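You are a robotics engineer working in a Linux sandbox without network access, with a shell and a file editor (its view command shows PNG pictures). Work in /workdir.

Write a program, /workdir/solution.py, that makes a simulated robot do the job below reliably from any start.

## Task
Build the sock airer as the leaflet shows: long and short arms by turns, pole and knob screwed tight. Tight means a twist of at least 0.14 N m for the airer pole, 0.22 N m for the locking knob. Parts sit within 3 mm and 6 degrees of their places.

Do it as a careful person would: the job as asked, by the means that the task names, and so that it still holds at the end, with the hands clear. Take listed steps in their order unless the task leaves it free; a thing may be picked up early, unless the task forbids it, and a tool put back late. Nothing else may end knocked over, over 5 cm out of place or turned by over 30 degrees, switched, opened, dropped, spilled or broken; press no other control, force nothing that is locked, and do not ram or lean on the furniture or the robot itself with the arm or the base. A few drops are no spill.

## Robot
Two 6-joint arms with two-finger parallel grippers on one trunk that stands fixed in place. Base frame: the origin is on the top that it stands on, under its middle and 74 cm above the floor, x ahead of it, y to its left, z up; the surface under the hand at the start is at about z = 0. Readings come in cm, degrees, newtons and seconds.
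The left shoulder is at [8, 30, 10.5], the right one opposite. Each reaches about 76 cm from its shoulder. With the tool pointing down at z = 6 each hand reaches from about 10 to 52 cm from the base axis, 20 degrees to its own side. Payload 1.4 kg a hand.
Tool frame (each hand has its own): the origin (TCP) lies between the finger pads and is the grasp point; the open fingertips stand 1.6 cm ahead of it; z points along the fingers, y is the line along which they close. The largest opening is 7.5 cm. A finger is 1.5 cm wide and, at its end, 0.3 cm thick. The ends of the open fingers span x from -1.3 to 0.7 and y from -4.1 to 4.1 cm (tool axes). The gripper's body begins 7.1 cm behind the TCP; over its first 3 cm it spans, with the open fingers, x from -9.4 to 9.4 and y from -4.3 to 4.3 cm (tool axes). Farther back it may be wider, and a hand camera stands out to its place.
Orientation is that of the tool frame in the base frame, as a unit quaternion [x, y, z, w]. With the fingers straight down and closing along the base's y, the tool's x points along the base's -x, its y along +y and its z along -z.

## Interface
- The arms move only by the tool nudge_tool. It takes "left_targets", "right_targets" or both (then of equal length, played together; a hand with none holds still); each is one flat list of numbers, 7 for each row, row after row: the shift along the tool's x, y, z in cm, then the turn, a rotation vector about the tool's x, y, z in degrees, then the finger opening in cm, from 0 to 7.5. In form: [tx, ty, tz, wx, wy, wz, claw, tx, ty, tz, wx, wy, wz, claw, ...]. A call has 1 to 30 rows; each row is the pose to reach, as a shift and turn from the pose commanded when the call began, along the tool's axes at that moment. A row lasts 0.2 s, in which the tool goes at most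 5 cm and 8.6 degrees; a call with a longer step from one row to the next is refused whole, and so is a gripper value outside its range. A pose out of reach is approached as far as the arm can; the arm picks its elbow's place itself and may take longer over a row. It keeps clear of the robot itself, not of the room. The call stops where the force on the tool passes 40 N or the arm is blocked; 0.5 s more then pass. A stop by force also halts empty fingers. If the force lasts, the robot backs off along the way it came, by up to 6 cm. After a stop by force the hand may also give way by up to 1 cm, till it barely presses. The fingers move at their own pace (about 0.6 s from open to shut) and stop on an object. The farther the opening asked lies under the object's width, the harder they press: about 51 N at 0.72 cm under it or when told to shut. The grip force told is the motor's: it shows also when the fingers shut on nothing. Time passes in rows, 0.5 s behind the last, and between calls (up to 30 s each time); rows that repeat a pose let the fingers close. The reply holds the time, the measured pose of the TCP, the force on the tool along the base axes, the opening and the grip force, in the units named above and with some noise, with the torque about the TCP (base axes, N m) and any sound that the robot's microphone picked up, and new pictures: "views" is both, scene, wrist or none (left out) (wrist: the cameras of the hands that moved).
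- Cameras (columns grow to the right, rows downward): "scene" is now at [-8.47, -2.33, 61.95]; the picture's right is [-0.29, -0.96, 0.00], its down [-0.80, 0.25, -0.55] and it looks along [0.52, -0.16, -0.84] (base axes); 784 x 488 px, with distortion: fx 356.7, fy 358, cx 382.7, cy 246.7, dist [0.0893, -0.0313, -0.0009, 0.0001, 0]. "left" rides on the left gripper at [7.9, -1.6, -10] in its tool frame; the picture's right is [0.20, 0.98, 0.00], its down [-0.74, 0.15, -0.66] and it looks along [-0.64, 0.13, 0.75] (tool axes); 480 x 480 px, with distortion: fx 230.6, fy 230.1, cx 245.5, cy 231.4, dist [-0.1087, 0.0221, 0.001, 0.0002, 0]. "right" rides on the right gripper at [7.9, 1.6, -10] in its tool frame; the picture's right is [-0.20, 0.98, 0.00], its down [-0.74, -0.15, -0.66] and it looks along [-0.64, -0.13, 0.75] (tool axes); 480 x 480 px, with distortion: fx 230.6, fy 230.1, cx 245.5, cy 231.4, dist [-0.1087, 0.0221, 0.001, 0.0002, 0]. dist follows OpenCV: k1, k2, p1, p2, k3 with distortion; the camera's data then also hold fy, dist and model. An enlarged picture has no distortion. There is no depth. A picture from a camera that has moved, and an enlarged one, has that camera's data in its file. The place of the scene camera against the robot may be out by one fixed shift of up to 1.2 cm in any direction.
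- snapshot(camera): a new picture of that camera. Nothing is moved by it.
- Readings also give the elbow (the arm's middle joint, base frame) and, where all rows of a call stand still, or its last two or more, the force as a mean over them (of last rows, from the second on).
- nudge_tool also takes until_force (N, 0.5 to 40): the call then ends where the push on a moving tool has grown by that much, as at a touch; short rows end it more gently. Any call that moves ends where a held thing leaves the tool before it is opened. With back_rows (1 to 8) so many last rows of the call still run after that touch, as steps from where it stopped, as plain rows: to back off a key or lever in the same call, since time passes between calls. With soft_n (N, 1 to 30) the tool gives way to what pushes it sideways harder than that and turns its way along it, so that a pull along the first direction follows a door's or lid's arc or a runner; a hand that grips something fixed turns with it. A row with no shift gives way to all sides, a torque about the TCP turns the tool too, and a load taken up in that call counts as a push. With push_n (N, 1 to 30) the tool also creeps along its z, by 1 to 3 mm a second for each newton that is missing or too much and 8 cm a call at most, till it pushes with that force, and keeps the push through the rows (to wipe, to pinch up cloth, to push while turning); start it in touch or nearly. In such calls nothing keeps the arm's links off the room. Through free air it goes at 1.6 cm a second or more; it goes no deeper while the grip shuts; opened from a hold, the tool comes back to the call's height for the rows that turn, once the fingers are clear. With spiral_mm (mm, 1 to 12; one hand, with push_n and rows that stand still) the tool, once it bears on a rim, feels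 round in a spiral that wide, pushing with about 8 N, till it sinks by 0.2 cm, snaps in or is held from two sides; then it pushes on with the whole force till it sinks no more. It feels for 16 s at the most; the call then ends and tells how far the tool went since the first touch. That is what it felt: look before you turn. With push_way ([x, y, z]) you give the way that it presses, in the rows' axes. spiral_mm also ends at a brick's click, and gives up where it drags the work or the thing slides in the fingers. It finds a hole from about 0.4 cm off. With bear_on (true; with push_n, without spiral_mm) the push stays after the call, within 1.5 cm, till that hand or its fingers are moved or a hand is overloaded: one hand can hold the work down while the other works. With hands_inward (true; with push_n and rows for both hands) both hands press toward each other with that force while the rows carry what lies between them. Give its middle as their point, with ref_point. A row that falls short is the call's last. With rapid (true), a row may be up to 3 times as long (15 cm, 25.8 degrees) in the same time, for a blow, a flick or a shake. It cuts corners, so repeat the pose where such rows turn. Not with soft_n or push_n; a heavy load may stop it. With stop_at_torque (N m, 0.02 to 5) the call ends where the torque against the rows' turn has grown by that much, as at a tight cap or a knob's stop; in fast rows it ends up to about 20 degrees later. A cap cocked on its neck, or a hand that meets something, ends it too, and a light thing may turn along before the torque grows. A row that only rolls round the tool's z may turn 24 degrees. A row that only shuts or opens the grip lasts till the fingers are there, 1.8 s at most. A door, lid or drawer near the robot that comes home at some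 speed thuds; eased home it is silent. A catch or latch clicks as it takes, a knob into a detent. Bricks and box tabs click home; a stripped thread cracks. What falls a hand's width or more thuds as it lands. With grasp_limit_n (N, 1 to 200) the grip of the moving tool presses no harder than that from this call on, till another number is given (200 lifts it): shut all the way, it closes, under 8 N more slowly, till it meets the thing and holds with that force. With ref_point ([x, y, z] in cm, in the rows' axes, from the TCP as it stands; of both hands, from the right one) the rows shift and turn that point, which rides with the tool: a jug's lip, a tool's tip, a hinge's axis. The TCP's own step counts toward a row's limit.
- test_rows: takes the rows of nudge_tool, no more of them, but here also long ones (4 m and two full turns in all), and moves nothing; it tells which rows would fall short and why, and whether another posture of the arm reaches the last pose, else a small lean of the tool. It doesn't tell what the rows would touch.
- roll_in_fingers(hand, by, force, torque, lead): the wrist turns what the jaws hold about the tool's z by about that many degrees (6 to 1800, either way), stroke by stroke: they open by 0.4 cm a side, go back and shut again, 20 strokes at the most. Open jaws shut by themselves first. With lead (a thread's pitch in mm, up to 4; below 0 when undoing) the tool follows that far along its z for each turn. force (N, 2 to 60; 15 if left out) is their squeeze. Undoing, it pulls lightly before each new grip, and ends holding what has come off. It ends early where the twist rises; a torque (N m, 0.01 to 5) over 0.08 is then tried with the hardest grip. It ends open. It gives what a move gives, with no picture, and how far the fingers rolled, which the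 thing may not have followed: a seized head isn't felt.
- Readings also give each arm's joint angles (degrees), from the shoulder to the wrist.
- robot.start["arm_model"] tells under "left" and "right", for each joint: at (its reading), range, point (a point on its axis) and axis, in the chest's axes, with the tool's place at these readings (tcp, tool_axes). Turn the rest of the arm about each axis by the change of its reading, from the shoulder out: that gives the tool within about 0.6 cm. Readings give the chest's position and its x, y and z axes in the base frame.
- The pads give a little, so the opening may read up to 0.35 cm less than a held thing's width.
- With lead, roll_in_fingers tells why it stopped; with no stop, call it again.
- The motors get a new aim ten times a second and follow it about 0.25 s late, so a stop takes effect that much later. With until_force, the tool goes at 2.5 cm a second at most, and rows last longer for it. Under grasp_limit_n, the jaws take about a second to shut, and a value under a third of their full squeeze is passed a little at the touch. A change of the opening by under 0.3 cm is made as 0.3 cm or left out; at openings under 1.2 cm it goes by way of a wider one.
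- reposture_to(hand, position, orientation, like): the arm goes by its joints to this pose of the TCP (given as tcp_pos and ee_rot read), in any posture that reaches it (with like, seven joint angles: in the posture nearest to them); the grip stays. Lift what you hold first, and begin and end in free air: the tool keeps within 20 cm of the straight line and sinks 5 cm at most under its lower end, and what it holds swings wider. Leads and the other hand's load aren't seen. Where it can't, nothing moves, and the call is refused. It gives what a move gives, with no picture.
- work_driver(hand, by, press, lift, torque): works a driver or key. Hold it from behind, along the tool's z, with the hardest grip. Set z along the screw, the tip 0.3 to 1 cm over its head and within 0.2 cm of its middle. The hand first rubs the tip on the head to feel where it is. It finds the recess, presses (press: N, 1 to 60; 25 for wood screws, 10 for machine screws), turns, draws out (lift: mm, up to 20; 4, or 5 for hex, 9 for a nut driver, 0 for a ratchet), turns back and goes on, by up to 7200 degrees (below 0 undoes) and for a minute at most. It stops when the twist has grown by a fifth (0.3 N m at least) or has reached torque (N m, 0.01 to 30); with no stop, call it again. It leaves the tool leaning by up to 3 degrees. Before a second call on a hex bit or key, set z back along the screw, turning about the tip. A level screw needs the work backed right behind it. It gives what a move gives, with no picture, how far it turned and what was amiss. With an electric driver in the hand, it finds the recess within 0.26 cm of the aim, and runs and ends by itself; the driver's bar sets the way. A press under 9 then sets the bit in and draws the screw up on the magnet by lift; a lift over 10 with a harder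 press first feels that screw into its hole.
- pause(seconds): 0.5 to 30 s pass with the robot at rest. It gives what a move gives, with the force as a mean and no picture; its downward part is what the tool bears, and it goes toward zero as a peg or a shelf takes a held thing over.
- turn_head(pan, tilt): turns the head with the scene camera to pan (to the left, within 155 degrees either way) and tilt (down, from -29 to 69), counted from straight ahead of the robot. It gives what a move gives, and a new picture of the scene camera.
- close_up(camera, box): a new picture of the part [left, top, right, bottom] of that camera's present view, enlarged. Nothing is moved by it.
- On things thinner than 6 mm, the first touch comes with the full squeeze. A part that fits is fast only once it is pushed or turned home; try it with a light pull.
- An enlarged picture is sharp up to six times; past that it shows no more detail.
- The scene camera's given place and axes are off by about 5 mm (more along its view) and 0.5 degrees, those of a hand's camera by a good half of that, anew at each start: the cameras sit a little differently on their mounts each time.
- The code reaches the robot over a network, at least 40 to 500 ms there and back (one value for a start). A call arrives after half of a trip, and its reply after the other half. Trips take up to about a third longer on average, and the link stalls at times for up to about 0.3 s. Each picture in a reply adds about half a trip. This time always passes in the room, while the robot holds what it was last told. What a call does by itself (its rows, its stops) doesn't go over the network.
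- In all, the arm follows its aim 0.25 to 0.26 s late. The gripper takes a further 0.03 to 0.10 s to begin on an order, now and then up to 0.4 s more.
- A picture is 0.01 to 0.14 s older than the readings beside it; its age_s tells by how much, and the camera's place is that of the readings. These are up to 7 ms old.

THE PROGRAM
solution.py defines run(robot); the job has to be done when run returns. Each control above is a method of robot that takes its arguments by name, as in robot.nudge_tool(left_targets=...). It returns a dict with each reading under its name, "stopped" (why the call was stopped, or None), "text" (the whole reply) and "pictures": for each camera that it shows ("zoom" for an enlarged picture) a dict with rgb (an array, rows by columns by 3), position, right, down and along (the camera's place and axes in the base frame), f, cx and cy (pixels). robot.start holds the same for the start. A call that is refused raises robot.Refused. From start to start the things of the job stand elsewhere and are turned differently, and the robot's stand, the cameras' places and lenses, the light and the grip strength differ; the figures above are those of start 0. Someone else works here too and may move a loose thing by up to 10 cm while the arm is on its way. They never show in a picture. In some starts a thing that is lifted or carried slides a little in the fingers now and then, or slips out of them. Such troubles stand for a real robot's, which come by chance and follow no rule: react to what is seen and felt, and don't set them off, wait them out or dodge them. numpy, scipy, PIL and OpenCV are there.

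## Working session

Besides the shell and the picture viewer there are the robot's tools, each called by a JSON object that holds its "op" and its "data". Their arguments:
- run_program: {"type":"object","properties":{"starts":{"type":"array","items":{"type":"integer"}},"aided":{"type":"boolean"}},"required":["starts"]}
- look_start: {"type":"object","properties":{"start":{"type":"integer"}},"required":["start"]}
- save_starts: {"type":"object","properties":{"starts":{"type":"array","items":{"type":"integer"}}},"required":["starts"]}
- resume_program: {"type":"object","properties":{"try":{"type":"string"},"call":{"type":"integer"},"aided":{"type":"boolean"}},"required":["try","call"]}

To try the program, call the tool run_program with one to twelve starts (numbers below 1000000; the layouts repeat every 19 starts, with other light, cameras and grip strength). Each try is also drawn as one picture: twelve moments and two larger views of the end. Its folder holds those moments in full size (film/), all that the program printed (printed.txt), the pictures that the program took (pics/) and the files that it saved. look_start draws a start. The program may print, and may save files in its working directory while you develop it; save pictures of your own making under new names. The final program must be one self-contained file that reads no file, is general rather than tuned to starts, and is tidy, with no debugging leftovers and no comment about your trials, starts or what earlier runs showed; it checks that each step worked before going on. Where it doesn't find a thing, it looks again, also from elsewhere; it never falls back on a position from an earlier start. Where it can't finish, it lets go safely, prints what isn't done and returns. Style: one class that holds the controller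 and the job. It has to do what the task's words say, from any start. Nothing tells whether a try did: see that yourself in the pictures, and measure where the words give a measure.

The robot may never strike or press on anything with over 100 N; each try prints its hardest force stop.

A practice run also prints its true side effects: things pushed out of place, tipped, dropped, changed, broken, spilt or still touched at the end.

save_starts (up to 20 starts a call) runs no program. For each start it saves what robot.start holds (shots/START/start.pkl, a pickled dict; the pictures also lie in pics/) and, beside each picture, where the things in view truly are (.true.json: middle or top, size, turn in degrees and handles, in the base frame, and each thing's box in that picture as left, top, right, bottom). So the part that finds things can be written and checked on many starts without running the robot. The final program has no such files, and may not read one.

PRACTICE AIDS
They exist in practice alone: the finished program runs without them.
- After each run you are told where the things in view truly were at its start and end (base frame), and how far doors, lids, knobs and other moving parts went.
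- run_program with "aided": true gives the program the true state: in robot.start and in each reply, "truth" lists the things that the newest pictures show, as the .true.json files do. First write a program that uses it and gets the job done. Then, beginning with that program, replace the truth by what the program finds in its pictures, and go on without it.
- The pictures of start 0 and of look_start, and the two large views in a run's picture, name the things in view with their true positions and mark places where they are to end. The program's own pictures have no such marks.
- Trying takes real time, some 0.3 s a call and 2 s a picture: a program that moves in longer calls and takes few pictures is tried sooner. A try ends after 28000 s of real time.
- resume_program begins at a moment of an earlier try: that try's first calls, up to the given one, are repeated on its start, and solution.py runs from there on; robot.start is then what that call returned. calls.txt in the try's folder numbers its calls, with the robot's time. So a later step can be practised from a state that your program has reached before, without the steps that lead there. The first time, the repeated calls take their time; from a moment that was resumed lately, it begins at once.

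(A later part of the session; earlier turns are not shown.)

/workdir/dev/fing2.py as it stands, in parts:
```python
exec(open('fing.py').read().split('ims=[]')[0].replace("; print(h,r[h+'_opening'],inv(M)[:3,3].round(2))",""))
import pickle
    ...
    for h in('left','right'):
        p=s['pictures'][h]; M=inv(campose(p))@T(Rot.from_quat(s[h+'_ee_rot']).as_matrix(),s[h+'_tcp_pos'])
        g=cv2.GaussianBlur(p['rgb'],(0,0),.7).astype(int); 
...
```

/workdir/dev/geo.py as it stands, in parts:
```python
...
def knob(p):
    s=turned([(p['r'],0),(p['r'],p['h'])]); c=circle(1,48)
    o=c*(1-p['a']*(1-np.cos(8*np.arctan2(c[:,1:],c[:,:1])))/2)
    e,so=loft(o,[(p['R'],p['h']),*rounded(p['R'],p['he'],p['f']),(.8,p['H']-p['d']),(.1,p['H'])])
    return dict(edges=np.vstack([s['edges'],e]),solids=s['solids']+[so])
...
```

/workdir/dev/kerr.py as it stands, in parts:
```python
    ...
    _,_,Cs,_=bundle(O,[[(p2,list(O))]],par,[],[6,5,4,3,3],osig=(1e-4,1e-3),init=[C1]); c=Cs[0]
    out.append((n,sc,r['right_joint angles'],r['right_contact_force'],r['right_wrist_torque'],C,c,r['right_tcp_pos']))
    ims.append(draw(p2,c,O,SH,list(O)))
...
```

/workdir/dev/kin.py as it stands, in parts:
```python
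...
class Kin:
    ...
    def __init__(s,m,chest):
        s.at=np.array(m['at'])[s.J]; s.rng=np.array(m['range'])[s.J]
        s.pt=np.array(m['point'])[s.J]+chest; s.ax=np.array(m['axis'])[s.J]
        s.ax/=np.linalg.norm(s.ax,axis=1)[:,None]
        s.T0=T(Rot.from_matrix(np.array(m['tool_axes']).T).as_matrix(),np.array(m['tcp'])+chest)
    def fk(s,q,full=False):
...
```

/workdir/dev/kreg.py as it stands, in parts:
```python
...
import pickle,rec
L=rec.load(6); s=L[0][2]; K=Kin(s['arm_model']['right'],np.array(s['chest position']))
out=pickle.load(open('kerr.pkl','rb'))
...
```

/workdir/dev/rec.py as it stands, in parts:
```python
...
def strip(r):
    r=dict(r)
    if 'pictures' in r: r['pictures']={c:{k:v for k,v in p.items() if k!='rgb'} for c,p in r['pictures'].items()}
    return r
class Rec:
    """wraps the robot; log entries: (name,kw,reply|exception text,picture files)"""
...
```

View /workdir/pics/a.png

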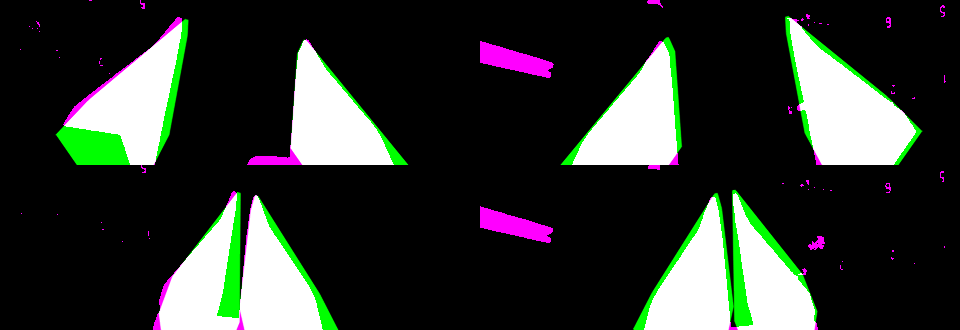

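```bash
cd /workdir/dev; cat > p1_geometry.py <<'E'
"""Builds the sock airer: pole, hub, four long arms, four short arms, cover and knob.

The parts are found by fitting models of their edges to enlarged pictures. One Kalman filter
holds the poses of all parts and the errors of the arms and cameras, so every look also
calibrates the robot. Lengths are in cm; angles are in degrees unless they are rotation vectors.
"""
from types import SimpleNamespace

import cv2
import numpy as np
from numpy.linalg import inv, norm
from scipy.spatial import ConvexHull
from scipy.spatial.transform import Rotation

HANDS = ("left", "right")
JOINTS = [0, 1, 3, 4, 5, 6]
UP = np.array([0.0, 0.0, 1.0])
OPEN = 7.5

# Heights on the parts, from each part's underside.
FOOT_BOSS, FOOT_TOP = 3.31, 4.56
POLE_SHOULDER, POLE_NECK, POLE_TOP = 13.0, 17.64, 18.84
HUB_SILL, HUB_TOP = 2.15, 3.14
COVER_FLANGE, COVER_TOP = 0.31, 1.22
KNOB_TOP = 3.1
# An arm's origin is the top of its root end; x runs along it.
ARM_BAR, ARM_TAB, ARM_WIDTH = 1.185, 3.08, 0.862
ARM_LENGTH = {"long": 14.185, "short": 10.75}
ARM_ROOT = 1.26
RACK_TOP, RACK_PITCH = 4.2, 4.4


# ---------------------------------------------------------------- poses

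def unit(v):
    return v / norm(v, axis=-1, keepdims=True)


def rot(vector):
    return cv2.Rodrigues(np.asarray(vector, float))[0]


def pose(rotation=None, position=(0, 0, 0)):
    m = np.eye(4)
    if rotation is not None:
        m[:3, :3] = rotation
    m[:3, 3] = position
    return m


def shift(x=0.0, y=0.0, z=0.0):
    return pose(None, (x, y, z))


def turn(axis, degrees):
    return pose(rot(np.eye(3)["xyz".index(axis)] * np.radians(degrees)))


def from_step(step):
    """Pose from a rotation vector and a shift."""
    return pose(rot(step[:3]), step[3:])


def to_step(m):
    return np.r_[Rotation.from_matrix(m[:3, :3]).as_rotvec(), m[:3, 3]]


def apply(m, points):
    return np.asarray(points, float) @ m[:3, :3].T + m[:3, 3]


def adjoint(m):
    r = m[:3, :3]
    return np.block([[r, 0 * r], [np.cross(m[:3, 3], r.T).T, r]])


def heading(m):
    return np.degrees(np.arctan2(m[1, 0], m[0, 0]))


def lean(m):
    return np.degrees(np.arccos(np.clip(m[2, 2], -1, 1)))


def wrap(angle, period=360.0):
    return (angle + period / 2) % period - period / 2


def upright(position, yaw=0.0):
    return shift(*position) @ turn("z", yaw)


def tool_pose(position, yaw, tilt):
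    """Fingers down, swung forward by tilt toward the heading yaw, closing across it."""
    return upright(position, yaw) @ turn("y", 180 - tilt)


def tool_yaw(m):
    return np.degrees(np.arctan2(-m[0, 1], m[1, 1]))


def between(a, b, t):
    spin = to_step(inv(a) @ b)[:3]
    return pose(a[:3, :3] @ rot(spin * t), a[:3, 3] + t * (b[:3, 3] - a[:3, 3]))


# ---------------------------------------------------------------- models of the parts
# A shape has edge samples (point, tangent, normals of both faces) and convex solids (planes).

def hull(points):
    return np.unique(np.round(ConvexHull(points).equations, 6), axis=0)


def box(x, y, z):
    return hull([[a, b, c] for a in x for b in y for c in z])


def circle(count):
    a = np.arange(count) * 2 * np.pi / count
    return np.c_[np.cos(a), np.sin(a)]


def loft(outline, profile):
    """A solid made by scaling an outline along a profile of (scale, z)."""
    v = np.array([[[s * x, s * y, z] for x, y in outline] for s, z in profile])
    after = np.roll(v, -1, 1)
    side = unit(np.cross(after[:-1] - v[:-1], v[1:] - v[:-1]))
    cap = np.zeros_like(v[:1]) + UP
    faces = np.concatenate([-cap, side, cap])
    lines = np.vstack([np.dstack([v, after, faces[:-1], faces[1:]]).reshape(-1, 12),
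                       np.dstack([v[:-1], v[1:], side, np.roll(side, 1, 1)]).reshape(-1, 12)])
    counts = np.maximum(1, np.round(norm(lines[:, 3:6] - lines[:, :3], axis=1) / 0.14).astype(int))
    t = np.concatenate([(np.arange(n) + 0.5) / n for n in counts])[:, None]
    lines = np.repeat(lines, counts, 0)
    run = lines[:, 3:6] - lines[:, :3]
    edges = np.hstack([lines[:, :3] + t * run, unit(run), lines[:, 6:]])
    return edges, hull(v[:, ::1 + len(outline) // 24].reshape(-1, 3))


def lathe(*profile):
    return loft(circle(64), profile)


def rounded(radius, z, fillet):
    return [(radius - fillet * (1 - np.cos(a)), z - fillet * (1 - np.sin(a)))
            for a in np.radians([0, 25, 50, 75])]


def part_of(piece, low=-np.inf, high=np.inf):
    edges, solid = piece
    return edges[(edges[:, 2] > low + 1e-6) & (edges[:, 2] < high - 1e-6)], solid


def bore(radius, z):
    edges = part_of(lathe((radius, z - 0.1), (radius, z)), low=z - 0.01)[0]
    edges[:, 6:9] *= -1
    return edges, None


def make_shape(pieces, width, fillet=0.0, period=0.0):
    """period is the turn about z after which the part looks the same (0: round, 360: never)."""
    edges = np.vstack([e for e, _ in pieces])
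    low, high = edges[:, :3].min(0), edges[:, :3].max(0)
    return SimpleNamespace(edges=edges, solids=[s for _, s in pieces if s is not None], width=width,
                           fillet=fillet, period=period, middle=(low + high) / 2,
                           radius=norm(edges[:, :3] - (low + high) / 2, axis=1).max())


def hub_shape():
    half, radius, pocket = 0.497, 2.888, 2.083
    rim = np.sqrt(radius ** 2 - half ** 2)
    tooth = np.array([[half / np.tan(np.pi / 8), half], [rim, half], radius * circle(16)[1],
                      turn("z", 45)[:2, :2] @ [rim, -half]])
    sill = np.array([[pocket, -half], [rim, -half], [rim, half], [pocket, half]])
    pieces = [part_of(lathe((1.219, HUB_SILL), (1.219, HUB_TOP)), low=HUB_SILL), bore(0.629, HUB_TOP)]
    outline = []
    for k in range(8):
        spin = turn("z", 45 * k)[:2, :2].T
        outline += list(tooth[1:] @ spin)
        pieces.append(part_of(loft(tooth @ spin, [(1, HUB_SILL), (1, HUB_TOP)]), low=HUB_SILL))
        pieces.append((part_of(loft(sill @ spin, [(1, 2), (1, HUB_SILL)]), low=HUB_SILL - 0.01)[0], None))
    pieces.append(part_of(loft(outline, [(1, 0), (1, HUB_SILL)]), high=HUB_SILL))
    return make_shape(pieces, 5.75, fillet=0.016, period=45)


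def arm_shape(length):
    tab = [(0, 0), (0, 0.15 - ARM_TAB), (0.15, -ARM_TAB), (0.637, -ARM_TAB), (0.787, 0.15 - ARM_TAB)]
    lip = [(length, 0.68), (length - 0.475, 0.68), (length - 0.99, 0)]
    bar = [(0, 0), (0, -ARM_BAR), (length, -ARM_BAR), (length, 0)]
    across = [(1, -ARM_WIDTH / 2), (1, ARM_WIDTH / 2)]
    stand = turn("x", 90)[:3, :3].T
    edges = loft(tab + [(0.787, -ARM_BAR), bar[2]] + lip, across)[0]
    pieces = [((edges.reshape(-1, 4, 3) @ stand).reshape(-1, 12), None)]
    for outline in (tab + [(0.787, 0)], bar, [bar[3]] + lip):
        planes = loft(outline, across)[1]
        pieces.append((edges[:0], np.c_[planes[:, :3] @ stand, planes[:, 3]]))
    return make_shape(pieces, 0.88, fillet=0.036, period=360)


def make_shapes():
    lobes = circle(48) * (1 - 0.0325 * (1 - np.cos(np.arange(48) * np.pi / 3)))[:, None]
    return {
        "foot": make_shape([
            lathe((8.217, 0), (8.497, 0.28), *rounded(8.497, 1.325, 0.3), (1.59, 2.36)),
            lathe((1.59, 2.36), (1.59, FOOT_BOSS)),
            lathe((0.392, FOOT_BOSS), (0.392, FOOT_TOP - 0.127), (0.265, FOOT_TOP))], 17),
        "pole": make_shape([
            lathe((1.254, 0), *rounded(1.254, POLE_SHOULDER, 0.11)),
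            lathe((0.6, POLE_SHOULDER), (0.6, POLE_NECK - 0.12), (0.48, POLE_NECK)),
            lathe((0.278, POLE_NECK), (0.278, POLE_TOP - 0.1), (0.18, POLE_TOP))], 2.5),
        "cover": make_shape([
            lathe((2.888, 0), (2.888, COVER_FLANGE)),
            lathe((1.494, COVER_FLANGE), (1.494, COVER_TOP)), bore(0.629, COVER_TOP)], 3.0, fillet=0.018),
        "knob": make_shape([
            lathe((1.088, 0), (1.088, 1.564)),
            loft(lobes, [(1.762, 1.564), *rounded(1.762, 2.815, 0.273), (0.8, 3.055), (0.1, KNOB_TOP)])],
            3.35, period=45),
        "hub": hub_shape(),
        "long": arm_shape(ARM_LENGTH["long"]),
        "short": arm_shape(ARM_LENGTH["short"]),
    }


def gripper_solids(opening):
    """The fingers and the gripper's body in the tool frame, a little oversize."""
    finger = np.array([[0.9, -0.05, 1.8], [-1.0, -0.05, 1.8], [0.9, 0.35, 1.8], [-1.0, 0.35, 1.8],
                       [0.5, 2.7, -4.6], [0.9, -0.05, -6.6], [0.9, 2.7, -6.6], [-6.5, -0.05, -6.6],
                       [-4.5, 2.7, -6.6]]) + [0, opening / 2, 0]
    return [hull(finger), hull(finger * [1, -1, 1]), box((-9, 0.9), (-5, 5), (-16, -5.9))]


# ---------------------------------------------------------------- pictures

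def camera_pose(picture):
    axes = np.c_[picture["right"], picture["down"], picture["along"]]
    return pose(Rotation.from_matrix(axes).as_matrix(), picture["position"])


def project(picture, points):
    """Pixels of points given in the camera's frame."""
    depth = np.maximum(points[..., 2], 0.1)
    x, y = points[..., 0] / depth, points[..., 1] / depth
    if "dist" in picture:
        k1, k2, p1, p2, _ = picture["dist"]
        r2 = np.minimum(x * x + y * y, 3)
        gain = 1 + k1 * r2 + k2 * r2 * r2
        x, y = (x * gain + 2 * p1 * x * y + p2 * (r2 + 2 * x * x),
                y * gain + p1 * (r2 + 2 * y * y) + 2 * p2 * x * y)
    return np.stack([picture["f"] * x + picture["cx"], picture.get("fy", picture["f"]) * y + picture["cy"]], -1)


def hidden(planes, eye, points):
    """Which lines of sight pass through a convex solid."""
    rays = points - eye
    slope = rays @ planes[:, :3].T
    cross = -(planes[:, :3] @ eye + planes[:, 3]) / np.where(np.abs(slope) < 1e-9, 1e-9, slope)
    enter = np.where(slope <= -1e-9, cross, 0).max(1, initial=0)
    leave = np.where(slope > -1e-9, cross, 1).min(1, initial=1)
    return (leave - enter) * norm(rays, axis=1) > 0.12


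def contour(shape, seen_from, picture, screens=()):
    """Points and tangents of the edges that show. seen_from: the part in the camera's frame;
    screens: (solids, their frame in the camera's) of whatever may be in front."""
    eye = inv(seen_from)[:3, 3]
    e = shape.edges
    sight = eye - e[:, :3]
    front, back = (sight * e[:, 6:9]).sum(1) > 0, (sight * e[:, 9:]).sum(1) > 0
    sharp = (e[:, 6:9] * e[:, 9:]).sum(1) < 0.75
    keep = np.flatnonzero((front != back) | (sharp & front))
    local = apply(seen_from, e[keep, :3])
    pixels = project(picture, local)
    inside = (local[:, 2] > 1) & (pixels > 4).all(1) & (pixels < np.array(picture["rgb"].shape[1::-1]) - 5).all(1)
    keep, pixels = keep[inside], pixels[inside]
    for solids, frame in [(shape.solids, seen_from), *screens]:
        back_to = inv(frame)
        points = apply(back_to @ seen_from, e[keep, :3])
        for planes in solids:
            shown = ~hidden(planes, back_to[:3, 3], points)
            keep, pixels, points = keep[shown], pixels[shown], points[shown]
    keep = keep[np.unique(np.round(pixels / 3) @ [1, 4096], return_index=True)[1]]
    e, sight = e[keep], sight[keep]
    bisector = e[:, 6:9] + e[:, 9:]
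    graze = unit(np.cross(e[:, 3:6], sight))
    graze *= np.sign((graze * bisector).sum(1, keepdims=True))
    outward = np.where((front != back)[keep, None], graze, unit(bisector))
    inset = outward - 2 * bisector / np.maximum((bisector ** 2).sum(1, keepdims=True), 2)
    return e[:, :3] + shape.fillet * sharp[keep, None] * inset, e[:, 3:6]


def outline_pixels(points, tangents, seen_from, picture):
    """Pixels of edge points, their normals, and how they move along those with the part's pose."""
    local = apply(seen_from, points)
    pixels = project(picture, local)
    slopes = np.stack([project(picture, local + 1e-3 * a) - pixels for a in seen_from[:3, :3].T], 2) / 1e-3
    along = unit(np.einsum("nij,nj->ni", slopes, tangents) + 1e-9)
    normals = np.c_[-along[:, 1], along[:, 0]]
    pull = np.einsum("ni,nij->nj", normals, slopes)
    return pixels, normals, np.c_[np.cross(points, pull), pull]


def find_edges(image, pixels, normals, reach):
    """Offset to the likeliest edge along each normal, and whether there is one."""
    steps = np.arange(-reach - 3, reach + 4)
    aside = np.c_[-normals[:, 1], normals[:, 0]][:, None, None] * np.linspace(-3, 3, 5)[:, None]
    grid = pixels[:, None, None] + normals[:, None, None] * steps[:, None, None] + aside
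    grid = grid.astype(np.float32).reshape(len(pixels), -1, 2)
    strip = cv2.remap(image, grid[..., 0], grid[..., 1], cv2.INTER_LINEAR, borderMode=cv2.BORDER_REPLICATE)
    strip = strip.reshape(len(pixels), len(steps), 5, 3).mean(2)
    slope = norm(2 * (strip[:, 3:-1] - strip[:, 1:-3]) + strip[:, 4:] - strip[:, :-4], axis=2) / 8
    middle, steps = slope[:, 1:-1], steps[3:-3]
    peaks = (middle >= slope[:, :-2]) & (middle > slope[:, 2:]) & (middle > 2)
    merit = peaks * np.sqrt(middle) * np.exp(-0.5 * (steps / (0.6 * reach)) ** 2)
    best, rows = merit.argmax(1), np.arange(len(pixels))
    before, top, after = (slope[rows, best + k] for k in range(3))
    fine = np.clip(0.5 * (before - after) / np.minimum(before - 2 * top + after, -1e-6), -0.5, 0.5)
    return steps[best] + fine, merit[rows, best] > 0


def edge_distances(rgb):
    """For each of 12 directions, every pixel's distance to an edge that runs that way."""
    smooth = cv2.GaussianBlur(rgb, (0, 0), 1.2)
    dx, dy = cv2.Sobel(smooth, cv2.CV_16S, 1, 0), cv2.Sobel(smooth, cv2.CV_16S, 0, 1)
    edges = cv2.Canny(dx, dy, 14, 28, L2gradient=True) > 0
    channel = np.hypot(dx, dy).argmax(2)[..., None]
    angle = np.arctan2(np.take_along_axis(dy, channel, 2), np.take_along_axis(dx, channel, 2))[..., 0]
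    return np.stack([cv2.distanceTransform(
        np.uint8(~(edges & (np.abs(np.sin(angle - k * np.pi / 12)) < 0.26))), cv2.DIST_L2, 3) for k in range(12)])


def search_pose(points, tangents, seen_from, spread, picture, distances):
    """Annealed random search for the step (in the part's frame, within the covariance spread)
    that lays the edges onto the picture's. Gives that step and its merit."""
    rng = np.random.default_rng(0)
    chosen = rng.permutation(len(points))[:150]
    points = points[chosen]
    normals = outline_pixels(points, tangents[chosen], seen_from, picture)[1]
    direction = np.round(np.arctan2(normals[:, 1], normals[:, 0]) / (np.pi / 12)).astype(int) % 12
    root = np.linalg.cholesky(spread + 1e-9 * np.eye(6))
    size = np.array(distances.shape[:0:-1])

    def pixels(trials):
        steps = trials @ root.T
        moved = points @ Rotation.from_rotvec(steps[:, :3]).as_matrix().transpose(0, 2, 1) + steps[:, None, 3:]
        return project(picture, apply(seen_from, moved))

    sway = (pixels(0.01 * np.eye(6)) - pixels(np.zeros((1, 6)))).reshape(6, -1) / 0.01
    sway = sway @ sway.T / len(points)
    blur = max(np.sqrt(np.trace(sway)) / 5, 2)
    trials = 1.3 * rng.normal(size=(1500, 6))
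    while True:
        at = np.round(pixels(trials)).astype(int)
        clipped = np.clip(at, 0, size - 1)
        gap = distances[direction, clipped[..., 1], clipped[..., 0]]
        merit = ((at == clipped).all(2) / (1 + (gap / blur) ** 2)).mean(1) - 0.003 * (trials ** 2).sum(1)
        best = trials[np.argsort(-merit)[:60]]
        if blur < 1.6:
            return root @ best[0], merit.max()
        blur *= 0.84
        jitter = np.linalg.cholesky(inv(6 * np.eye(6) + sway / (0.6 * blur) ** 2))
        trials = np.vstack([best, np.repeat(best, 12, 0) + rng.normal(size=(720, 6)) @ jitter.T])


def sigmas(tilt, yaw, across, height):
    """Standard deviations of a pose, as a step."""
    return np.r_[np.radians([tilt, tilt, yaw]), across, across, height]


class Setback(Exception):
    """A step did not work out."""


E
cat > p2_core.py <<'E'
class SockAirer:
    """The robot's controller and the job."""

    SLACK = sigmas(0.2, 0.2, 0.07, 0.07)

    def __init__(self, robot):
        self.robot = robot
        self.now = robot.start
        self.lenses = dict(robot.start["pictures"])
        self.shapes = make_shapes()
        self.parts = {}
        self.slots = {}
        self.x = np.zeros(0)
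        self.cov = np.zeros((0, 0))
        self.arms = {hand: self.make_arm(hand) for hand in HANDS}
        self.add_state("scene", sigmas(0.5, 0.5, 0.8, 1.0))

    # ------------------------------------------------------------ the arms' geometry

    def make_arm(self, hand):
        model, chest = self.now["arm_model"][hand], np.array(self.now["chest position"])
        arm = SimpleNamespace(
            zero=np.array(model["at"])[JOINTS], limits=np.array(model["range"])[JOINTS],
            points=np.array(model["point"])[JOINTS] + chest, axes=unit(np.array(model["axis"])[JOINTS]),
            tool=pose(Rotation.from_matrix(np.transpose(model["tool_axes"])).as_matrix(), model["tcp"] + chest),
            angles=np.array(self.now[hand + "_joint angles"])[JOINTS], read=self.read_pose(hand), grip=OPEN)
        arm.limits[2, 0] = 20
        arm.mount = inv(arm.read) @ camera_pose(self.lenses[hand])
        self.add_state(hand + " base", sigmas(0.8, 0.5, 0.8, 0.5))
        self.add_state(hand + " joints", np.radians([0.7, 0.7, 1, 3, 3, 2.5]))
        self.add_state(hand + " gains", np.full(6, 0.007))
        self.add_state(hand + " slack", self.SLACK)
        self.add_state(hand + " mount", sigmas(0.3, 0.3, 0.15, 0.2))
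        return arm

    def read_pose(self, hand):
        return pose(Rotation.from_quat(self.now[hand + "_ee_rot"]).as_matrix(), self.now[hand + "_tcp_pos"])

    def forward(self, hand, angles):
        """The tool's pose at these joint angles, and the joints' points and axes."""
        arm, chain, points, axes = self.arms[hand], np.eye(4), [], []
        for point, axis, angle in zip(arm.points, arm.axes, np.radians(angles - arm.zero)):
            points.append(apply(chain, point))
            axes.append(chain[:3, :3] @ axis)
            spin = rot(axis * angle)
            chain = chain @ pose(spin, point - spin @ point)
        return chain @ arm.tool, np.array(points), np.array(axes)

    def joint_errors(self, hand, angles):
        return (np.degrees(self.state(hand + " joints"))
                + self.state(hand + " gains") * (angles - self.arms[hand].zero))

    def inverse(self, hand, goal, seed=None):
        """Joint readings that truly put the tool at goal, and the degrees left to the nearest limit."""
        arm = self.arms[hand]
        goal = inv(self.base_error(hand)) @ goal @ inv(from_step(self.state(hand + " slack")))
        if seed is None:
            seed = [self.bearing(hand, goal[:3, 3]) * arm.axes[0, 2], 15, 85, 65, 90, 0]
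        angles = np.array(seed, float)
        for _ in range(40):
            tool, points, axes = self.forward(hand, angles + self.joint_errors(hand, angles))
            miss = np.r_[goal[:3, 3] - tool[:3, 3], 20 * cv2.Rodrigues(goal[:3, :3] @ tool[:3, :3].T)[0][:, 0]]
            if np.abs(miss).max() < 2e-3:
                return angles, min((angles - arm.limits[:, 0]).min(), (arm.limits[:, 1] - angles).min())
            slopes = np.vstack([np.cross(axes, tool[:3, 3] - points).T, 20 * axes.T])
            step = np.degrees(np.linalg.solve(slopes.T @ slopes + 0.3 * np.eye(6), slopes.T @ miss))
            angles += step * min(1, 15 / np.abs(step).max())
            angles[2] = max(angles[2], 15)
        return angles, -90.0

    def base_error(self, hand):
        base = shift(*self.arms[hand].points[0])
        return base @ from_step(self.state(hand + " base")) @ inv(base)

    def bearing(self, hand, position):
        offset = np.asarray(position)[:2] - self.arms[hand].points[0, :2]
        return np.degrees(np.arctan2(offset[1], offset[0]))

    # ------------------------------------------------------------ the filter

    def add_state(self, name, sigma):
        """Starts a block of six unknowns afresh."""
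        if name not in self.slots:
            self.slots[name] = slice(len(self.x), len(self.x) + 6)
            self.x, self.cov = np.pad(self.x, (0, 6)), np.pad(self.cov, (0, 6))
        at = self.slots[name]
        self.x[at] = self.cov[at] = self.cov[:, at] = 0
        self.loosen(name, sigma)

    def loosen(self, name, sigma):
        at = self.slots[name]
        self.cov[at, at] += np.diag(np.square(sigma))

    def state(self, name):
        return self.x[self.slots[name]]

    def put(self, name, parent, relative, sigma):
        """Notes a part as standing free (parent None), in a hand or on another part."""
        self.parts[name] = SimpleNamespace(shape=self.shapes[name.split()[0]], parent=parent, pose=relative)
        self.add_state(name, sigma)

    def frame(self, name):
        """True pose of a hand, camera or part, and its twist for each unknown."""
        twists = np.zeros((6, len(self.x)))
        if name is None:
            return np.eye(4), twists
        if name in HANDS:
            arm, base = self.arms[name], self.base_error(name)
            tool, points, axes = self.forward(name, arm.angles + self.joint_errors(name, arm.angles))
            joints = adjoint(base) @ np.vstack([axes.T, np.cross(points, axes).T])
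            twists[:, self.slots[name + " base"]] = adjoint(base @ shift(*arm.points[0]))
            twists[:, self.slots[name + " joints"]] = joints
            twists[:, self.slots[name + " gains"]] = joints * np.radians(arm.angles - arm.zero)
            before, own = base @ tool @ inv(self.forward(name, arm.angles)[0]) @ arm.read, name + " slack"
        elif name == "scene camera":
            before, own = camera_pose(self.lenses["scene"]), "scene"
        elif name.endswith(" camera"):
            hand = name.split()[0]
            before, twists = self.frame(hand)
            before, own = before @ self.arms[hand].mount, hand + " mount"
        else:
            before, twists = self.frame(self.parts[name].parent)
            before, own = before @ self.parts[name].pose, name
        result = before @ from_step(self.state(own))
        twists[:, self.slots[own]] = adjoint(result)
        return result, twists

    def where(self, name):
        return self.frame(name)[0]

    def relation(self, name, viewer):
        """A frame as seen from another, and its step (in its own axes) for each unknown."""
        (part, part_twists), (eye, eye_twists) = self.frame(name), self.frame(viewer)
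        return inv(eye) @ part, adjoint(inv(part)) @ (part_twists - eye_twists)

    def solve(self, prior, slopes, weight, pull):
        """Kalman step for the evidence exp(pull.s - s.weight.s / 2) on the steps s = slopes (x - self.x)."""
        gain = self.cov @ slopes.T @ inv(np.eye(len(pull)) + weight @ slopes @ self.cov @ slopes.T)
        self.x = prior + gain @ (pull + weight @ slopes @ (self.x - prior))
        cov = self.cov - gain @ weight @ slopes @ self.cov
        return (cov + cov.T) / 2

    def screens(self, camera, name):
        """What may hide the part from the camera."""
        back = inv(self.where(camera + " camera"))
        found = [(gripper_solids(self.now[h + "_opening"]), back @ self.where(h)) for h in HANDS]
        shape = self.parts[name].shape
        target = apply(back @ self.where(name), shape.middle)
        for other, part in self.parts.items():
            frame = back @ self.where(other)
            middle = apply(frame, part.shape.middle)
            nearest = target * np.clip(middle @ target / (target @ target), 0, 1)
            if other != name and norm(middle - nearest) < part.shape.radius + shape.radius:
                found.append((part.shape.solids, frame))
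        return found

    def edges_of(self, name, camera, picture):
        seen_from = self.relation(name, camera + " camera")[0]
        return contour(self.parts[name].shape, seen_from, picture, self.screens(camera, name))

    def lock_on(self, camera, picture, names, prior):
        """Coarse search, part by part, for a start of the fine fit."""
        cov, distances = self.cov, None
        for name in names:
            shape = self.parts[name].shape
            seen_from, slopes = self.relation(name, camera + " camera")
            spread = slopes @ self.cov @ slopes.T
            points, tangents = self.edges_of(name, camera, picture)
            if len(points) < 25:
                continue
            sway = outline_pixels(points, tangents, seen_from, picture)[2]
            if np.percentile(((sway @ spread) * sway).sum(1), 80) < 1.5 ** 2:
                continue
            if distances is None:
                distances = edge_distances(picture["rgb"])
            step, merit = search_pose(points, tangents, seen_from, spread, picture, distances)
            if shape.period == 45 and spread[2, 2] > np.radians(8) ** 2:
                screens = self.screens(camera, name)
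                narrow = np.diag([1, 1, np.radians(5) / np.sqrt(spread[2, 2]), 1, 1, 1])
                for yaw in (-18, -9, 0, 9, 18):
                    start = seen_from @ turn("z", yaw)
                    back = adjoint(turn("z", -yaw)) @ narrow
                    other, better = search_pose(*contour(shape, start, picture, screens), start,
                                                back @ spread @ back.T, picture, distances)
                    if better > merit:
                        step, merit = to_step(turn("z", yaw) @ from_step(other)), better
            weight = sway.T @ sway * 3 / len(sway)
            self.cov = self.solve(self.x, slopes, weight, weight @ step)
        self.cov = cov

    def fit(self, camera, picture, names, need=0.4):
        """Fits the parts to a picture. The first must match well enough, or nothing is changed.
        Gives the share of each part's edges that was found."""
        prior, image = self.x.copy(), picture["rgb"].astype(np.float32)
        self.lock_on(camera, picture, names, prior)
        shares, cov, edges = dict.fromkeys(names, 0.0), self.cov, {}
        for lap, reach in enumerate((7, 5, 4, 4, 3, 3)):
            if lap in (0, 3):
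                edges = {n: self.edges_of(n, camera, picture) for n in names
                         if lap == 0 or shares[n] > 0.6 * need}
                edges = {n: e for n, e in edges.items() if len(e[0]) >= 25}
            if names[0] not in edges:
                break
            slopes, weight, pull = [], np.zeros((6 * len(edges),) * 2), []
            for k, (name, (points, tangents)) in enumerate(edges.items()):
                seen_from, slope = self.relation(name, camera + " camera")
                pixels, normals, sway = outline_pixels(points, tangents, seen_from, picture)
                offsets, found = find_edges(image, pixels, normals, reach)
                blur = 0.4 ** 2 + (0.008 * norm(sway[:, 3:], axis=1)) ** 2
                trust = found / (1 + offsets ** 2 / (blur + (reach / 5) ** 2)) / blur * min(0.25, 40 / len(points))
                shares[name] = np.mean(found & (np.abs(offsets) < 0.6 + np.sqrt(blur)))
                weight[6 * k:6 * k + 6, 6 * k:6 * k + 6] = sway.T @ (trust[:, None] * sway)
                pull.append(sway.T @ (trust * offsets))
                slopes.append(slope)
            cov = self.solve(prior, np.vstack(slopes), weight, np.concatenate(pull))
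        change = self.x - prior
        surprise = np.sqrt(change @ np.linalg.solve(self.cov + 1e-12 * np.eye(len(change)), change))
        self.note(camera, picture, shares, surprise)
        if names[0] not in edges or shares[names[0]] < need or surprise > 8:
            self.x = prior
            return {}
        self.cov = cov
        for name, part in self.parts.items():
            part.pose = part.pose @ from_step(self.state(name))
            self.x[self.slots[name]] = 0
        return {n: s for n, s in shares.items() if s >= need}

    def note(self, *what):
        pass

    def enlarge(self, camera, points, margin):
        """An enlarged picture round these points, or None where they are out of view."""
        lens = self.lenses[camera]
        local = apply(inv(self.where(camera + " camera")), np.atleast_2d(points))
        pixels = project(lens, local)
        size = np.array(lens["rgb"].shape[1::-1])
        pad = lens["f"] * margin / np.maximum(local[:, 2:], 3)
        low, high = np.maximum((pixels - pad).min(0), 0), np.minimum((pixels + pad).max(0), size)
        if (high - low).min() < 12:
            return None
        half = np.maximum(high - low, size / 6) / 2
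        middle = np.clip((low + high) / 2, half, size - half)
        window = [int(round(v)) for v in np.r_[middle - half, middle + half]]
        picture = self.robot.close_up(camera=camera, box=window)["pictures"]["zoom"]
        if camera in HANDS:
            self.arms[camera].read = camera_pose(picture) @ inv(self.arms[camera].mount)
        return picture

    def look(self, camera, names, points=None, margin=1.0, need=0.4):
        """Fits the parts to an enlarged picture of the points, or else of the whole first part."""
        if points is None:
            points = apply(self.where(names[0]), self.parts[names[0]].shape.edges[::20, :3])
        picture = self.enlarge(camera, points, margin)
        return {} if picture is None else self.fit(camera, picture, names, need)

    # ------------------------------------------------------------ moving

    def take_readings(self, reply):
        self.now = reply
        for hand, arm in self.arms.items():
            angles = np.array(reply[hand + "_joint angles"])[JOINTS]
            travel = norm(angles - arm.angles)
            arm.angles, arm.read = angles, self.read_pose(hand)
            if travel > 0.15:
                keep, at = np.exp(-0.01 - travel / 50), self.slots[hand + " slack"]
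                self.x[at] *= keep
                self.cov[at] *= keep
                self.cov[:, at] *= keep
                self.loosen(hand + " slack", self.SLACK * np.sqrt(1 - keep ** 2))

    def send(self, hand, rows, **options):
        """Plays rows of (true pose, opening). Gives the reason where the robot stopped."""
        arm = self.arms[hand]
        angles, reads = arm.angles, []
        for goal, _ in rows:
            angles, room = self.inverse(hand, goal, angles)
            if room < -2:
                raise Setback(f"the {hand} hand can't reach {goal[:3, 3].round(1)}")
            reads.append(self.forward(hand, angles)[0])
        start = arm.read
        for first in range(0, len(rows), 30):
            targets = []
            for read, (_, arm.grip) in zip(reads[first:first + 30], rows[first:first + 30]):
                step = to_step(inv(start) @ read)
                targets += [*step[3:], *np.degrees(step[:3]), arm.grip]
            start = read
            self.take_readings(self.robot.nudge_tool(
                **{hand + "_targets": [round(float(v), 4) for v in targets]}, **options))
            if self.now["stopped"]:
                break
        return self.now["stopped"]

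    def pace(self, poses, speed, spin=7.0):
        """Poses one row apart along straight legs, with a soft start and end."""
        steps = [to_step(inv(a) @ b) for a, b in zip(poses, poses[1:])]
        marks = np.cumsum([0] + [max(norm(s[3:]) / speed, np.degrees(norm(s[:3])) / spin, 1e-6) for s in steps])
        count = int(np.ceil(marks[-1] + (1.4 if marks[-1] > 0.6 else 0)))
        strides = np.minimum(1, 0.4 * np.minimum(np.arange(1, count + 1), np.arange(count, 0, -1)))
        result = []
        for mark in np.cumsum(strides) / strides.sum() * marks[-1]:
            leg = min(np.searchsorted(marks, mark, "right"), len(steps)) - 1
            result.append(between(poses[leg], poses[leg + 1], (mark - marks[leg]) / (marks[leg + 1] - marks[leg])))
        return result

    def move(self, hand, *goals, speed=2.5, grip=None, **options):
        """Takes the tool through true poses; speed is in cm for a row."""
        grip = self.arms[hand].grip if grip is None else grip
        return self.send(hand, [(p, grip) for p in self.pace([self.where(hand), *goals], speed)], **options)

    def set_grip(self, hand, opening, force=None):
        self.arms[hand].grip = opening
        options = {} if force is None else {"grasp_limit_n": force}
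        self.take_readings(self.robot.nudge_tool(**{hand + "_targets": [0, 0, 0, 0, 0, 0, opening]}, **options))
        return self.now[hand + "_opening"]

    def settle(self, hand, goal, point=None, tolerance=(0.05, 0.05, 0.08), tries=6):
        """Works against the joints' friction till a point of the tool (given where it is to be) is
        at its place. The tolerance is along the hand's heading, across it and upward."""
        point = goal[:3, 3] if point is None else point
        axes = turn("z", tool_yaw(goal))[:3, :3]
        for attempt in range(tries + 1):
            here = self.where(hand)
            miss = point - apply(here @ inv(goal), point)
            askew = np.degrees(norm(to_step(inv(here) @ goal)[:3]))
            if (np.abs(miss @ axes) <= tolerance).all() and askew < 1:
                return True
            if attempt < tries:
                self.move(hand, goal if askew > 0.6 else shift(*0.8 * miss) @ here, speed=1.0)
        return False

E
cat > build.sh <<'E'
#!/bin/bash
cd /workdir/dev; cat p1_geometry.py p2_core.py p3_job.py > airer.py
E
chmod +x build.sh; echo > p3_job.py; ./build.sh
cat > dbg.py <<'E'
import os,json
from airer import *
from rec import Rec
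np.set_printoptions(linewidth=200,suppress=True)
NAMES={'airer hub':'hub','hub cover':'cover','airer pole':'pole','locking knob':'knob','airer foot':'foot'}
class Dev(SockAirer):
    verbose=1; out='ov'
    def note(s,camera,picture,shares,surprise):
        n=s.robot.n
        print(f'[{n}] fit {camera} x{picture["f"]/s.lenses[camera]["f"]:.1f}',' '.join(f'{k}:{v:.2f}' for k,v in shares.items()),f'sur {surprise:.1f}')
        if s.robot.robot is not None and n<=s.robot.upto: return
        im=picture['rgb'][:,:,::-1].copy()
        for k,name in enumerate(shares):
            pts,_=s.edges_of(name,camera,picture)
            for a in project(picture,apply(s.relation(name,camera+' camera')[0],pts)): cv2.circle(im,(int(a[0]*16),int(a[1]*16)),10,[(0,0,255),(0,255,0),(0,255,255)][min(k,2)],-1,cv2.LINE_AA,4)
        os.makedirs(s.out,exist_ok=True); cv2.imwrite(f'{s.out}/{n:04d}.jpg',im)
    def show(s,name,rel=None):
        m,g=s.relation(name,rel); st=to_step(m); sd=np.sqrt(np.diag(g@s.cov@g.T))
        print(f'   {name}@{rel}',st[3:].round(2),np.degrees(st[:3]).round(1),'sd',sd[3:].round(3),np.degrees(sd[:3]).round(2))
    def truth(s,*names):
        for t in s.now.get('truth') or []:
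            if any(n in t['name'] for n in names): print('   TRUE',t['name'],t['centre'],t['yaw'],t['tilt'],t['foot_top_z'])
    def feel(s,tag='',h='right'):
        r=s.now; print(f'[{s.robot.n}] {tag} t={r["time_s"]} tcp',s.where(h)[:3,3].round(2),'F',r[h+'_contact_force'],'T',r[h+'_wrist_torque'],'o',r[h+'_opening'],'g',r[h+'_grip_force'],r['stopped'] or '',*[l for l in r['text'].split('\n') if not l.startswith(('left_','right_','chest','head','time','right j','left j','truth'))])
    def seed_from_truth(s):
        cnt={'long':0,'short':0}; rng=np.random.default_rng(1)
        for t in s.robot.start['truth']:
            c=np.array(t['centre']); k=t['name'].split()[0]
            if t['name'] in NAMES:
                n=NAMES[t['name']]; s.put(n,None,upright([*(c[:2]+rng.normal(size=2)*.3),t['foot_top_z'][0]]),sigmas(.05,13 if n in('hub','knob') else 0,1,.01))
            elif k in cnt:
                s.put(f'{k} {cnt[k]}',None,upright([c[0]-t['size'][0]/2,c[1],RACK_TOP]),sigmas(.3,1,.7,.02)); cnt[k]+=1
E
cat > ../solution.py <<'E'
import sys; sys.path.insert(0,'/workdir/dev')
from dbg import *
def run(robot):
    s=Dev(Rec(robot)); s.seed_from_truth(); h='right'
    for n in ('foot','long 1','pole','hub'): s.look('scene',[n]+([f'long {k}' for k in (0,2,3)] if n=='long 1' else []),margin=2); s.show(n)
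    f=s.where('foot')[:3,3]; az=s.bearing(h,f)
    s.move(h,tool_pose(s.where(h)[:3,3]+[0,0,4],0,20),tool_pose(f+[0,0,17],az,25))
    s.look(h,['foot'],margin=2); s.look(h,['foot'],[f+[0,0,3]],margin=3); s.show('foot'); s.show(h)
    p=s.where('pole')[:3,3]; yaw=s.bearing(h,p)
    G=lambda: tool_pose(s.where('pole')[:3,3]+[0,0,11.8],yaw,35)
    back=lambda d: shift(*apply(turn('z',yaw),[-d,0,0]))
    s.move(h,back(9)@G()); s.look(h,['pole'],margin=2); s.show('pole')
    s.move(h,back(3)@G()); s.look(h,['pole'],margin=1); s.show('pole')
    s.move(h,G(),speed=1); s.look(h,['pole'],margin=1); s.show('pole'); s.settle(h,G()); s.feel('at')
    s.set_grip(h,0,40); s.feel('shut')
    s.put('pole',h,s.relation('pole',h)[0],sigmas(2,0,.25,.2)); s.show('pole',h)
    s.move(h,shift(z=5)@s.where(h),speed=1); s.feel('lift')
    s.look(h,['pole'],margin=1); s.show('pole',h)
    s.look(h,['pole'],[s.where('pole')[:3,3]],margin=2); s.show('pole',h)
    def goal(z,yaw):
        rel=s.relation('pole',h)[0]; g=upright(s.where('foot')[:3,3]+[0,0,z])@inv(rel)
        return upright(s.where('foot')[:3,3]+[0,0,z],yaw-tool_yaw(g))@inv(rel)
    s.move(h,shift(z=2)@s.where(h),goal(8,az),goal(FOOT_TOP+.8,az+50))
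    f=s.where('foot')[:3,3]
    for k in range(2):
        s.look(h,['foot','pole'],[f+[0,0,3],f+[0,0,6]],margin=2.2); s.show('pole','foot')
        print(s.settle(h,goal(FOOT_TOP+.2,az+50),f+[0,0,FOOT_TOP+.2])); s.feel(); s.show('pole','foot')
    s.look(h,['foot','pole'],[f+[0,0,3],f+[0,0,6]],margin=2.2); s.show('pole','foot')
    for k in range(5):
        s.move(h,shift(z=-.15)@s.where(h)); s.feel('down'); s.show('pole','foot')
    s.loosen('pole',sigmas(1,0,.1,.1))
    s.look(h,['foot','pole'],[f+[0,0,3],f+[0,0,6]],margin=2.2); s.show('pole','foot'); s.truth('pole','foot')
    s.now=s.robot.snapshot(camera='scene'); s.truth('pole','foot')
E
```

```text
(no output)
```

{"op": "run_program", "data": {"starts": [2], "aided": true}}

```text
start 2: the program ran to its end; ended at 42 s after 35 calls; force stops 0; side effects: airer pole is still touched; picture: runs/007_start2/film.png
truly, at the start (base frame, cm): airer hub middle [44.3, 13.8, 1.6], turned -62.0 degrees; long airer arm middle [29.4, 17.6, 3.0], turned 0.0 degrees; long airer arm middle [29.4, 13.2, 3.0], turned 0.0 degrees; long airer arm middle [29.4, 8.8, 3.0], turned 0.0 degrees; long airer arm middle [29.4, 4.4, 3.0], turned 0.0 degrees; short airer arm middle [27.6, -40.4, 3.0], turned 0.0 degrees; short airer arm middle [27.6, -44.8, 3.0], turned 0.0 degrees; short airer arm middle [27.6, -49.2, 3.0], turned 0.0 degrees; short airer arm middle [27.6, -53.6, 3.0], turned 0.0 degrees; hub cover middle [39.7, 27.4, 0.7], turned -124.0 degrees; airer pole middle [47.5, -55.5, 10.4], turned -90.0 degrees; locking knob middle [50.9, -43.9, 2.6], turned 172.0 degrees; airer foot middle [33.0, -18.0, 2.3], turned -90.0 degrees
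truly, at the end (base frame, cm): airer hub middle [44.3, 13.8, 1.6], turned -62.0 degrees; long airer arm middle [29.4, 17.6, 3.0], turned 0.0 degrees; long airer arm middle [29.4, 13.2, 3.0], turned 0.0 degrees; long airer arm middle [29.4, 8.8, 3.0], turned 0.0 degrees; long airer arm middle [29.4, 4.4, 3.0], turned 0.0 degrees; short airer arm middle [27.6, -40.4, 3.0], turned 0.0 degrees; short airer arm middle [27.6, -44.8, 3.0], turned 0.0 degrees; short airer arm middle [27.6, -49.2, 3.0], turned 0.0 degrees; short airer arm middle [27.6, -53.6, 3.0], turned 0.0 degrees; hub cover middle [39.7, 27.4, 0.7], turned -124.0 degrees; airer pole middle [33.0, -18.0, 13.6], turned 16.0 degrees; locking knob middle [50.9, -43.9, 2.6], turned 172.0 degrees; airer foot middle [33.0, -18.0, 2.3], turned -90.0 degrees; leaflet middle [62.3, -13.0, 13.3], turned -89.0 degrees
 lift t=22.7 tcp [ 47.9  -55.32  17.53] F [-7.2, 4.6, -6.0] T [-0.03, -0.03, 0.01] o 2.41 g 33.5 
[17] fit right x1.3 pole:0.99 sur 0.4
   pole@right [6.59 0.09 9.56] [ -39.7 -141.2   12.9] sd [0.149 0.15  0.125] [0.32 0.34 0.  ]
[18] fit right x5.0 pole:1.00 sur 2.1
   pole@right [6.59 0.1  9.57] [ -39.8 -141.4   12.9] sd [0.149 0.15  0.125] [0.31 0.32 0.  ]
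[20] fit right x4.5 foot:0.85 pole:0.84 sur 3.5
   pole@foot [-0.31 -0.22  5.17] [ -0.9   1.5 105.1] sd [0.016 0.014 0.036] [0.18 0.19 0.57]
True
[26]  t=35.6 tcp [ 33.24 -18.07  16.44] F [3.6, 0.0, 1.3] T [-0.06, 0.02, -0.01] o 2.41 g 33.2 
   pole@foot [ 0.01 -0.01  4.79] [  0.3   0.1 105.5] sd [0.04  0.04  0.046] [0.2  0.21 0.57]
[27] fit right x4.4 foot:0.87 pole:0.77 sur 2.4
   pole@foot [ 0.01 -0.02  4.77] [  0.3   0.2 105.4] sd [0.014 0.012 0.03 ] [0.15 0.18 0.53]
True
[27]  t=35.6 tcp [ 33.24 -18.07  16.42] F [3.6, 0.0, 1.3] T [-0.06, 0.02, -0.01] o 2.41 g 33.2 
   pole@foot [ 0.01 -0.02  4.77] [  0.3   0.2 105.4] sd [0.014 0.012 0.03 ] [0.15 0.18 0.53]
[28] fit right x4.4 foot:0.87 pole:0.75 sur 1.2
   pole@foot [ 0.02 -0.02  4.77] [  0.3   0.4 105.4] sd [0.012 0.01  0.025] [0.14 0.17 0.5 ]
[29] down t=37.6 tcp [ 33.26 -18.07  16.29] F [2.2, 0.2, 1.1] T [-0.07, 0.03, 0.0] o 2.41 g 33.0 
   pole@foot [ 0.02 -0.02  4.64] [  0.3   0.4 105.5] sd [0.018 0.017 0.028] [0.15 0.17 0.5 ]
[30] down t=38.5 tcp [ 33.2  -18.1   16.05] F [4.7, 0.1, 2.3] T [-0.02, 0.03, 0.0] o 2.41 g 33.4 
   pole@foot [-0.05 -0.06  4.4 ] [  0.3   0.5 105.5] sd [0.025 0.025 0.031] [0.15 0.18 0.5 ]
[31] down t=39.4 tcp [ 33.24 -18.05  15.84] F [3.5, 0.5, 2.0] T [-0.07, 0.06, -0.04] o 2.41 g 32.9 
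   pole@foot [0.01 0.04 4.2 ] [  0.4   0.2 105.6] sd [0.031 0.032 0.035] [0.16 0.18 0.5 ]
[32] down t=40.4 tcp [ 33.22 -18.09  15.74] F [-1.0, 0.6, 0.0] T [0.0, 0.06, -0.04] o 2.41 g 32.9 
   pole@foot [-0.   -0.    4.09] [  0.3   0.2 105.7] sd [0.035 0.036 0.037] [0.16 0.19 0.5 ]
[33] down t=41.4 tcp [ 33.13 -17.96  15.6 ] F [-2.2, -0.4, -2.7] T [0.04, -0.06, 0.06] o 2.41 g 32.9 
   pole@foot [-0.09  0.13  3.95] [  0.3   0.2 105.7] sd [0.039 0.04  0.04 ] [0.17 0.19 0.5 ]
[34] fit right x4.3 foot:0.94 pole:0.95 sur 2.8
   pole@foot [0.02 0.04 4.12] [ -0.   -0.  105.6] sd [0.026 0.021 0.044] [0.4  0.5  0.47]
   TRUE airer pole [33.0, -18.0, 13.5] 16.0 0 [4.1, 23.0]
   TRUE airer foot [33.0, -18.0, 2.3] -90.0 0 [0.0, 4.6]
   TRUE airer pole [33.0, -18.0, 13.6] 16.0 0 [4.1, 23.0]
   TRUE airer foot [33.0, -18.0, 2.3] -90.0 0 [0.0, 4.6]
```

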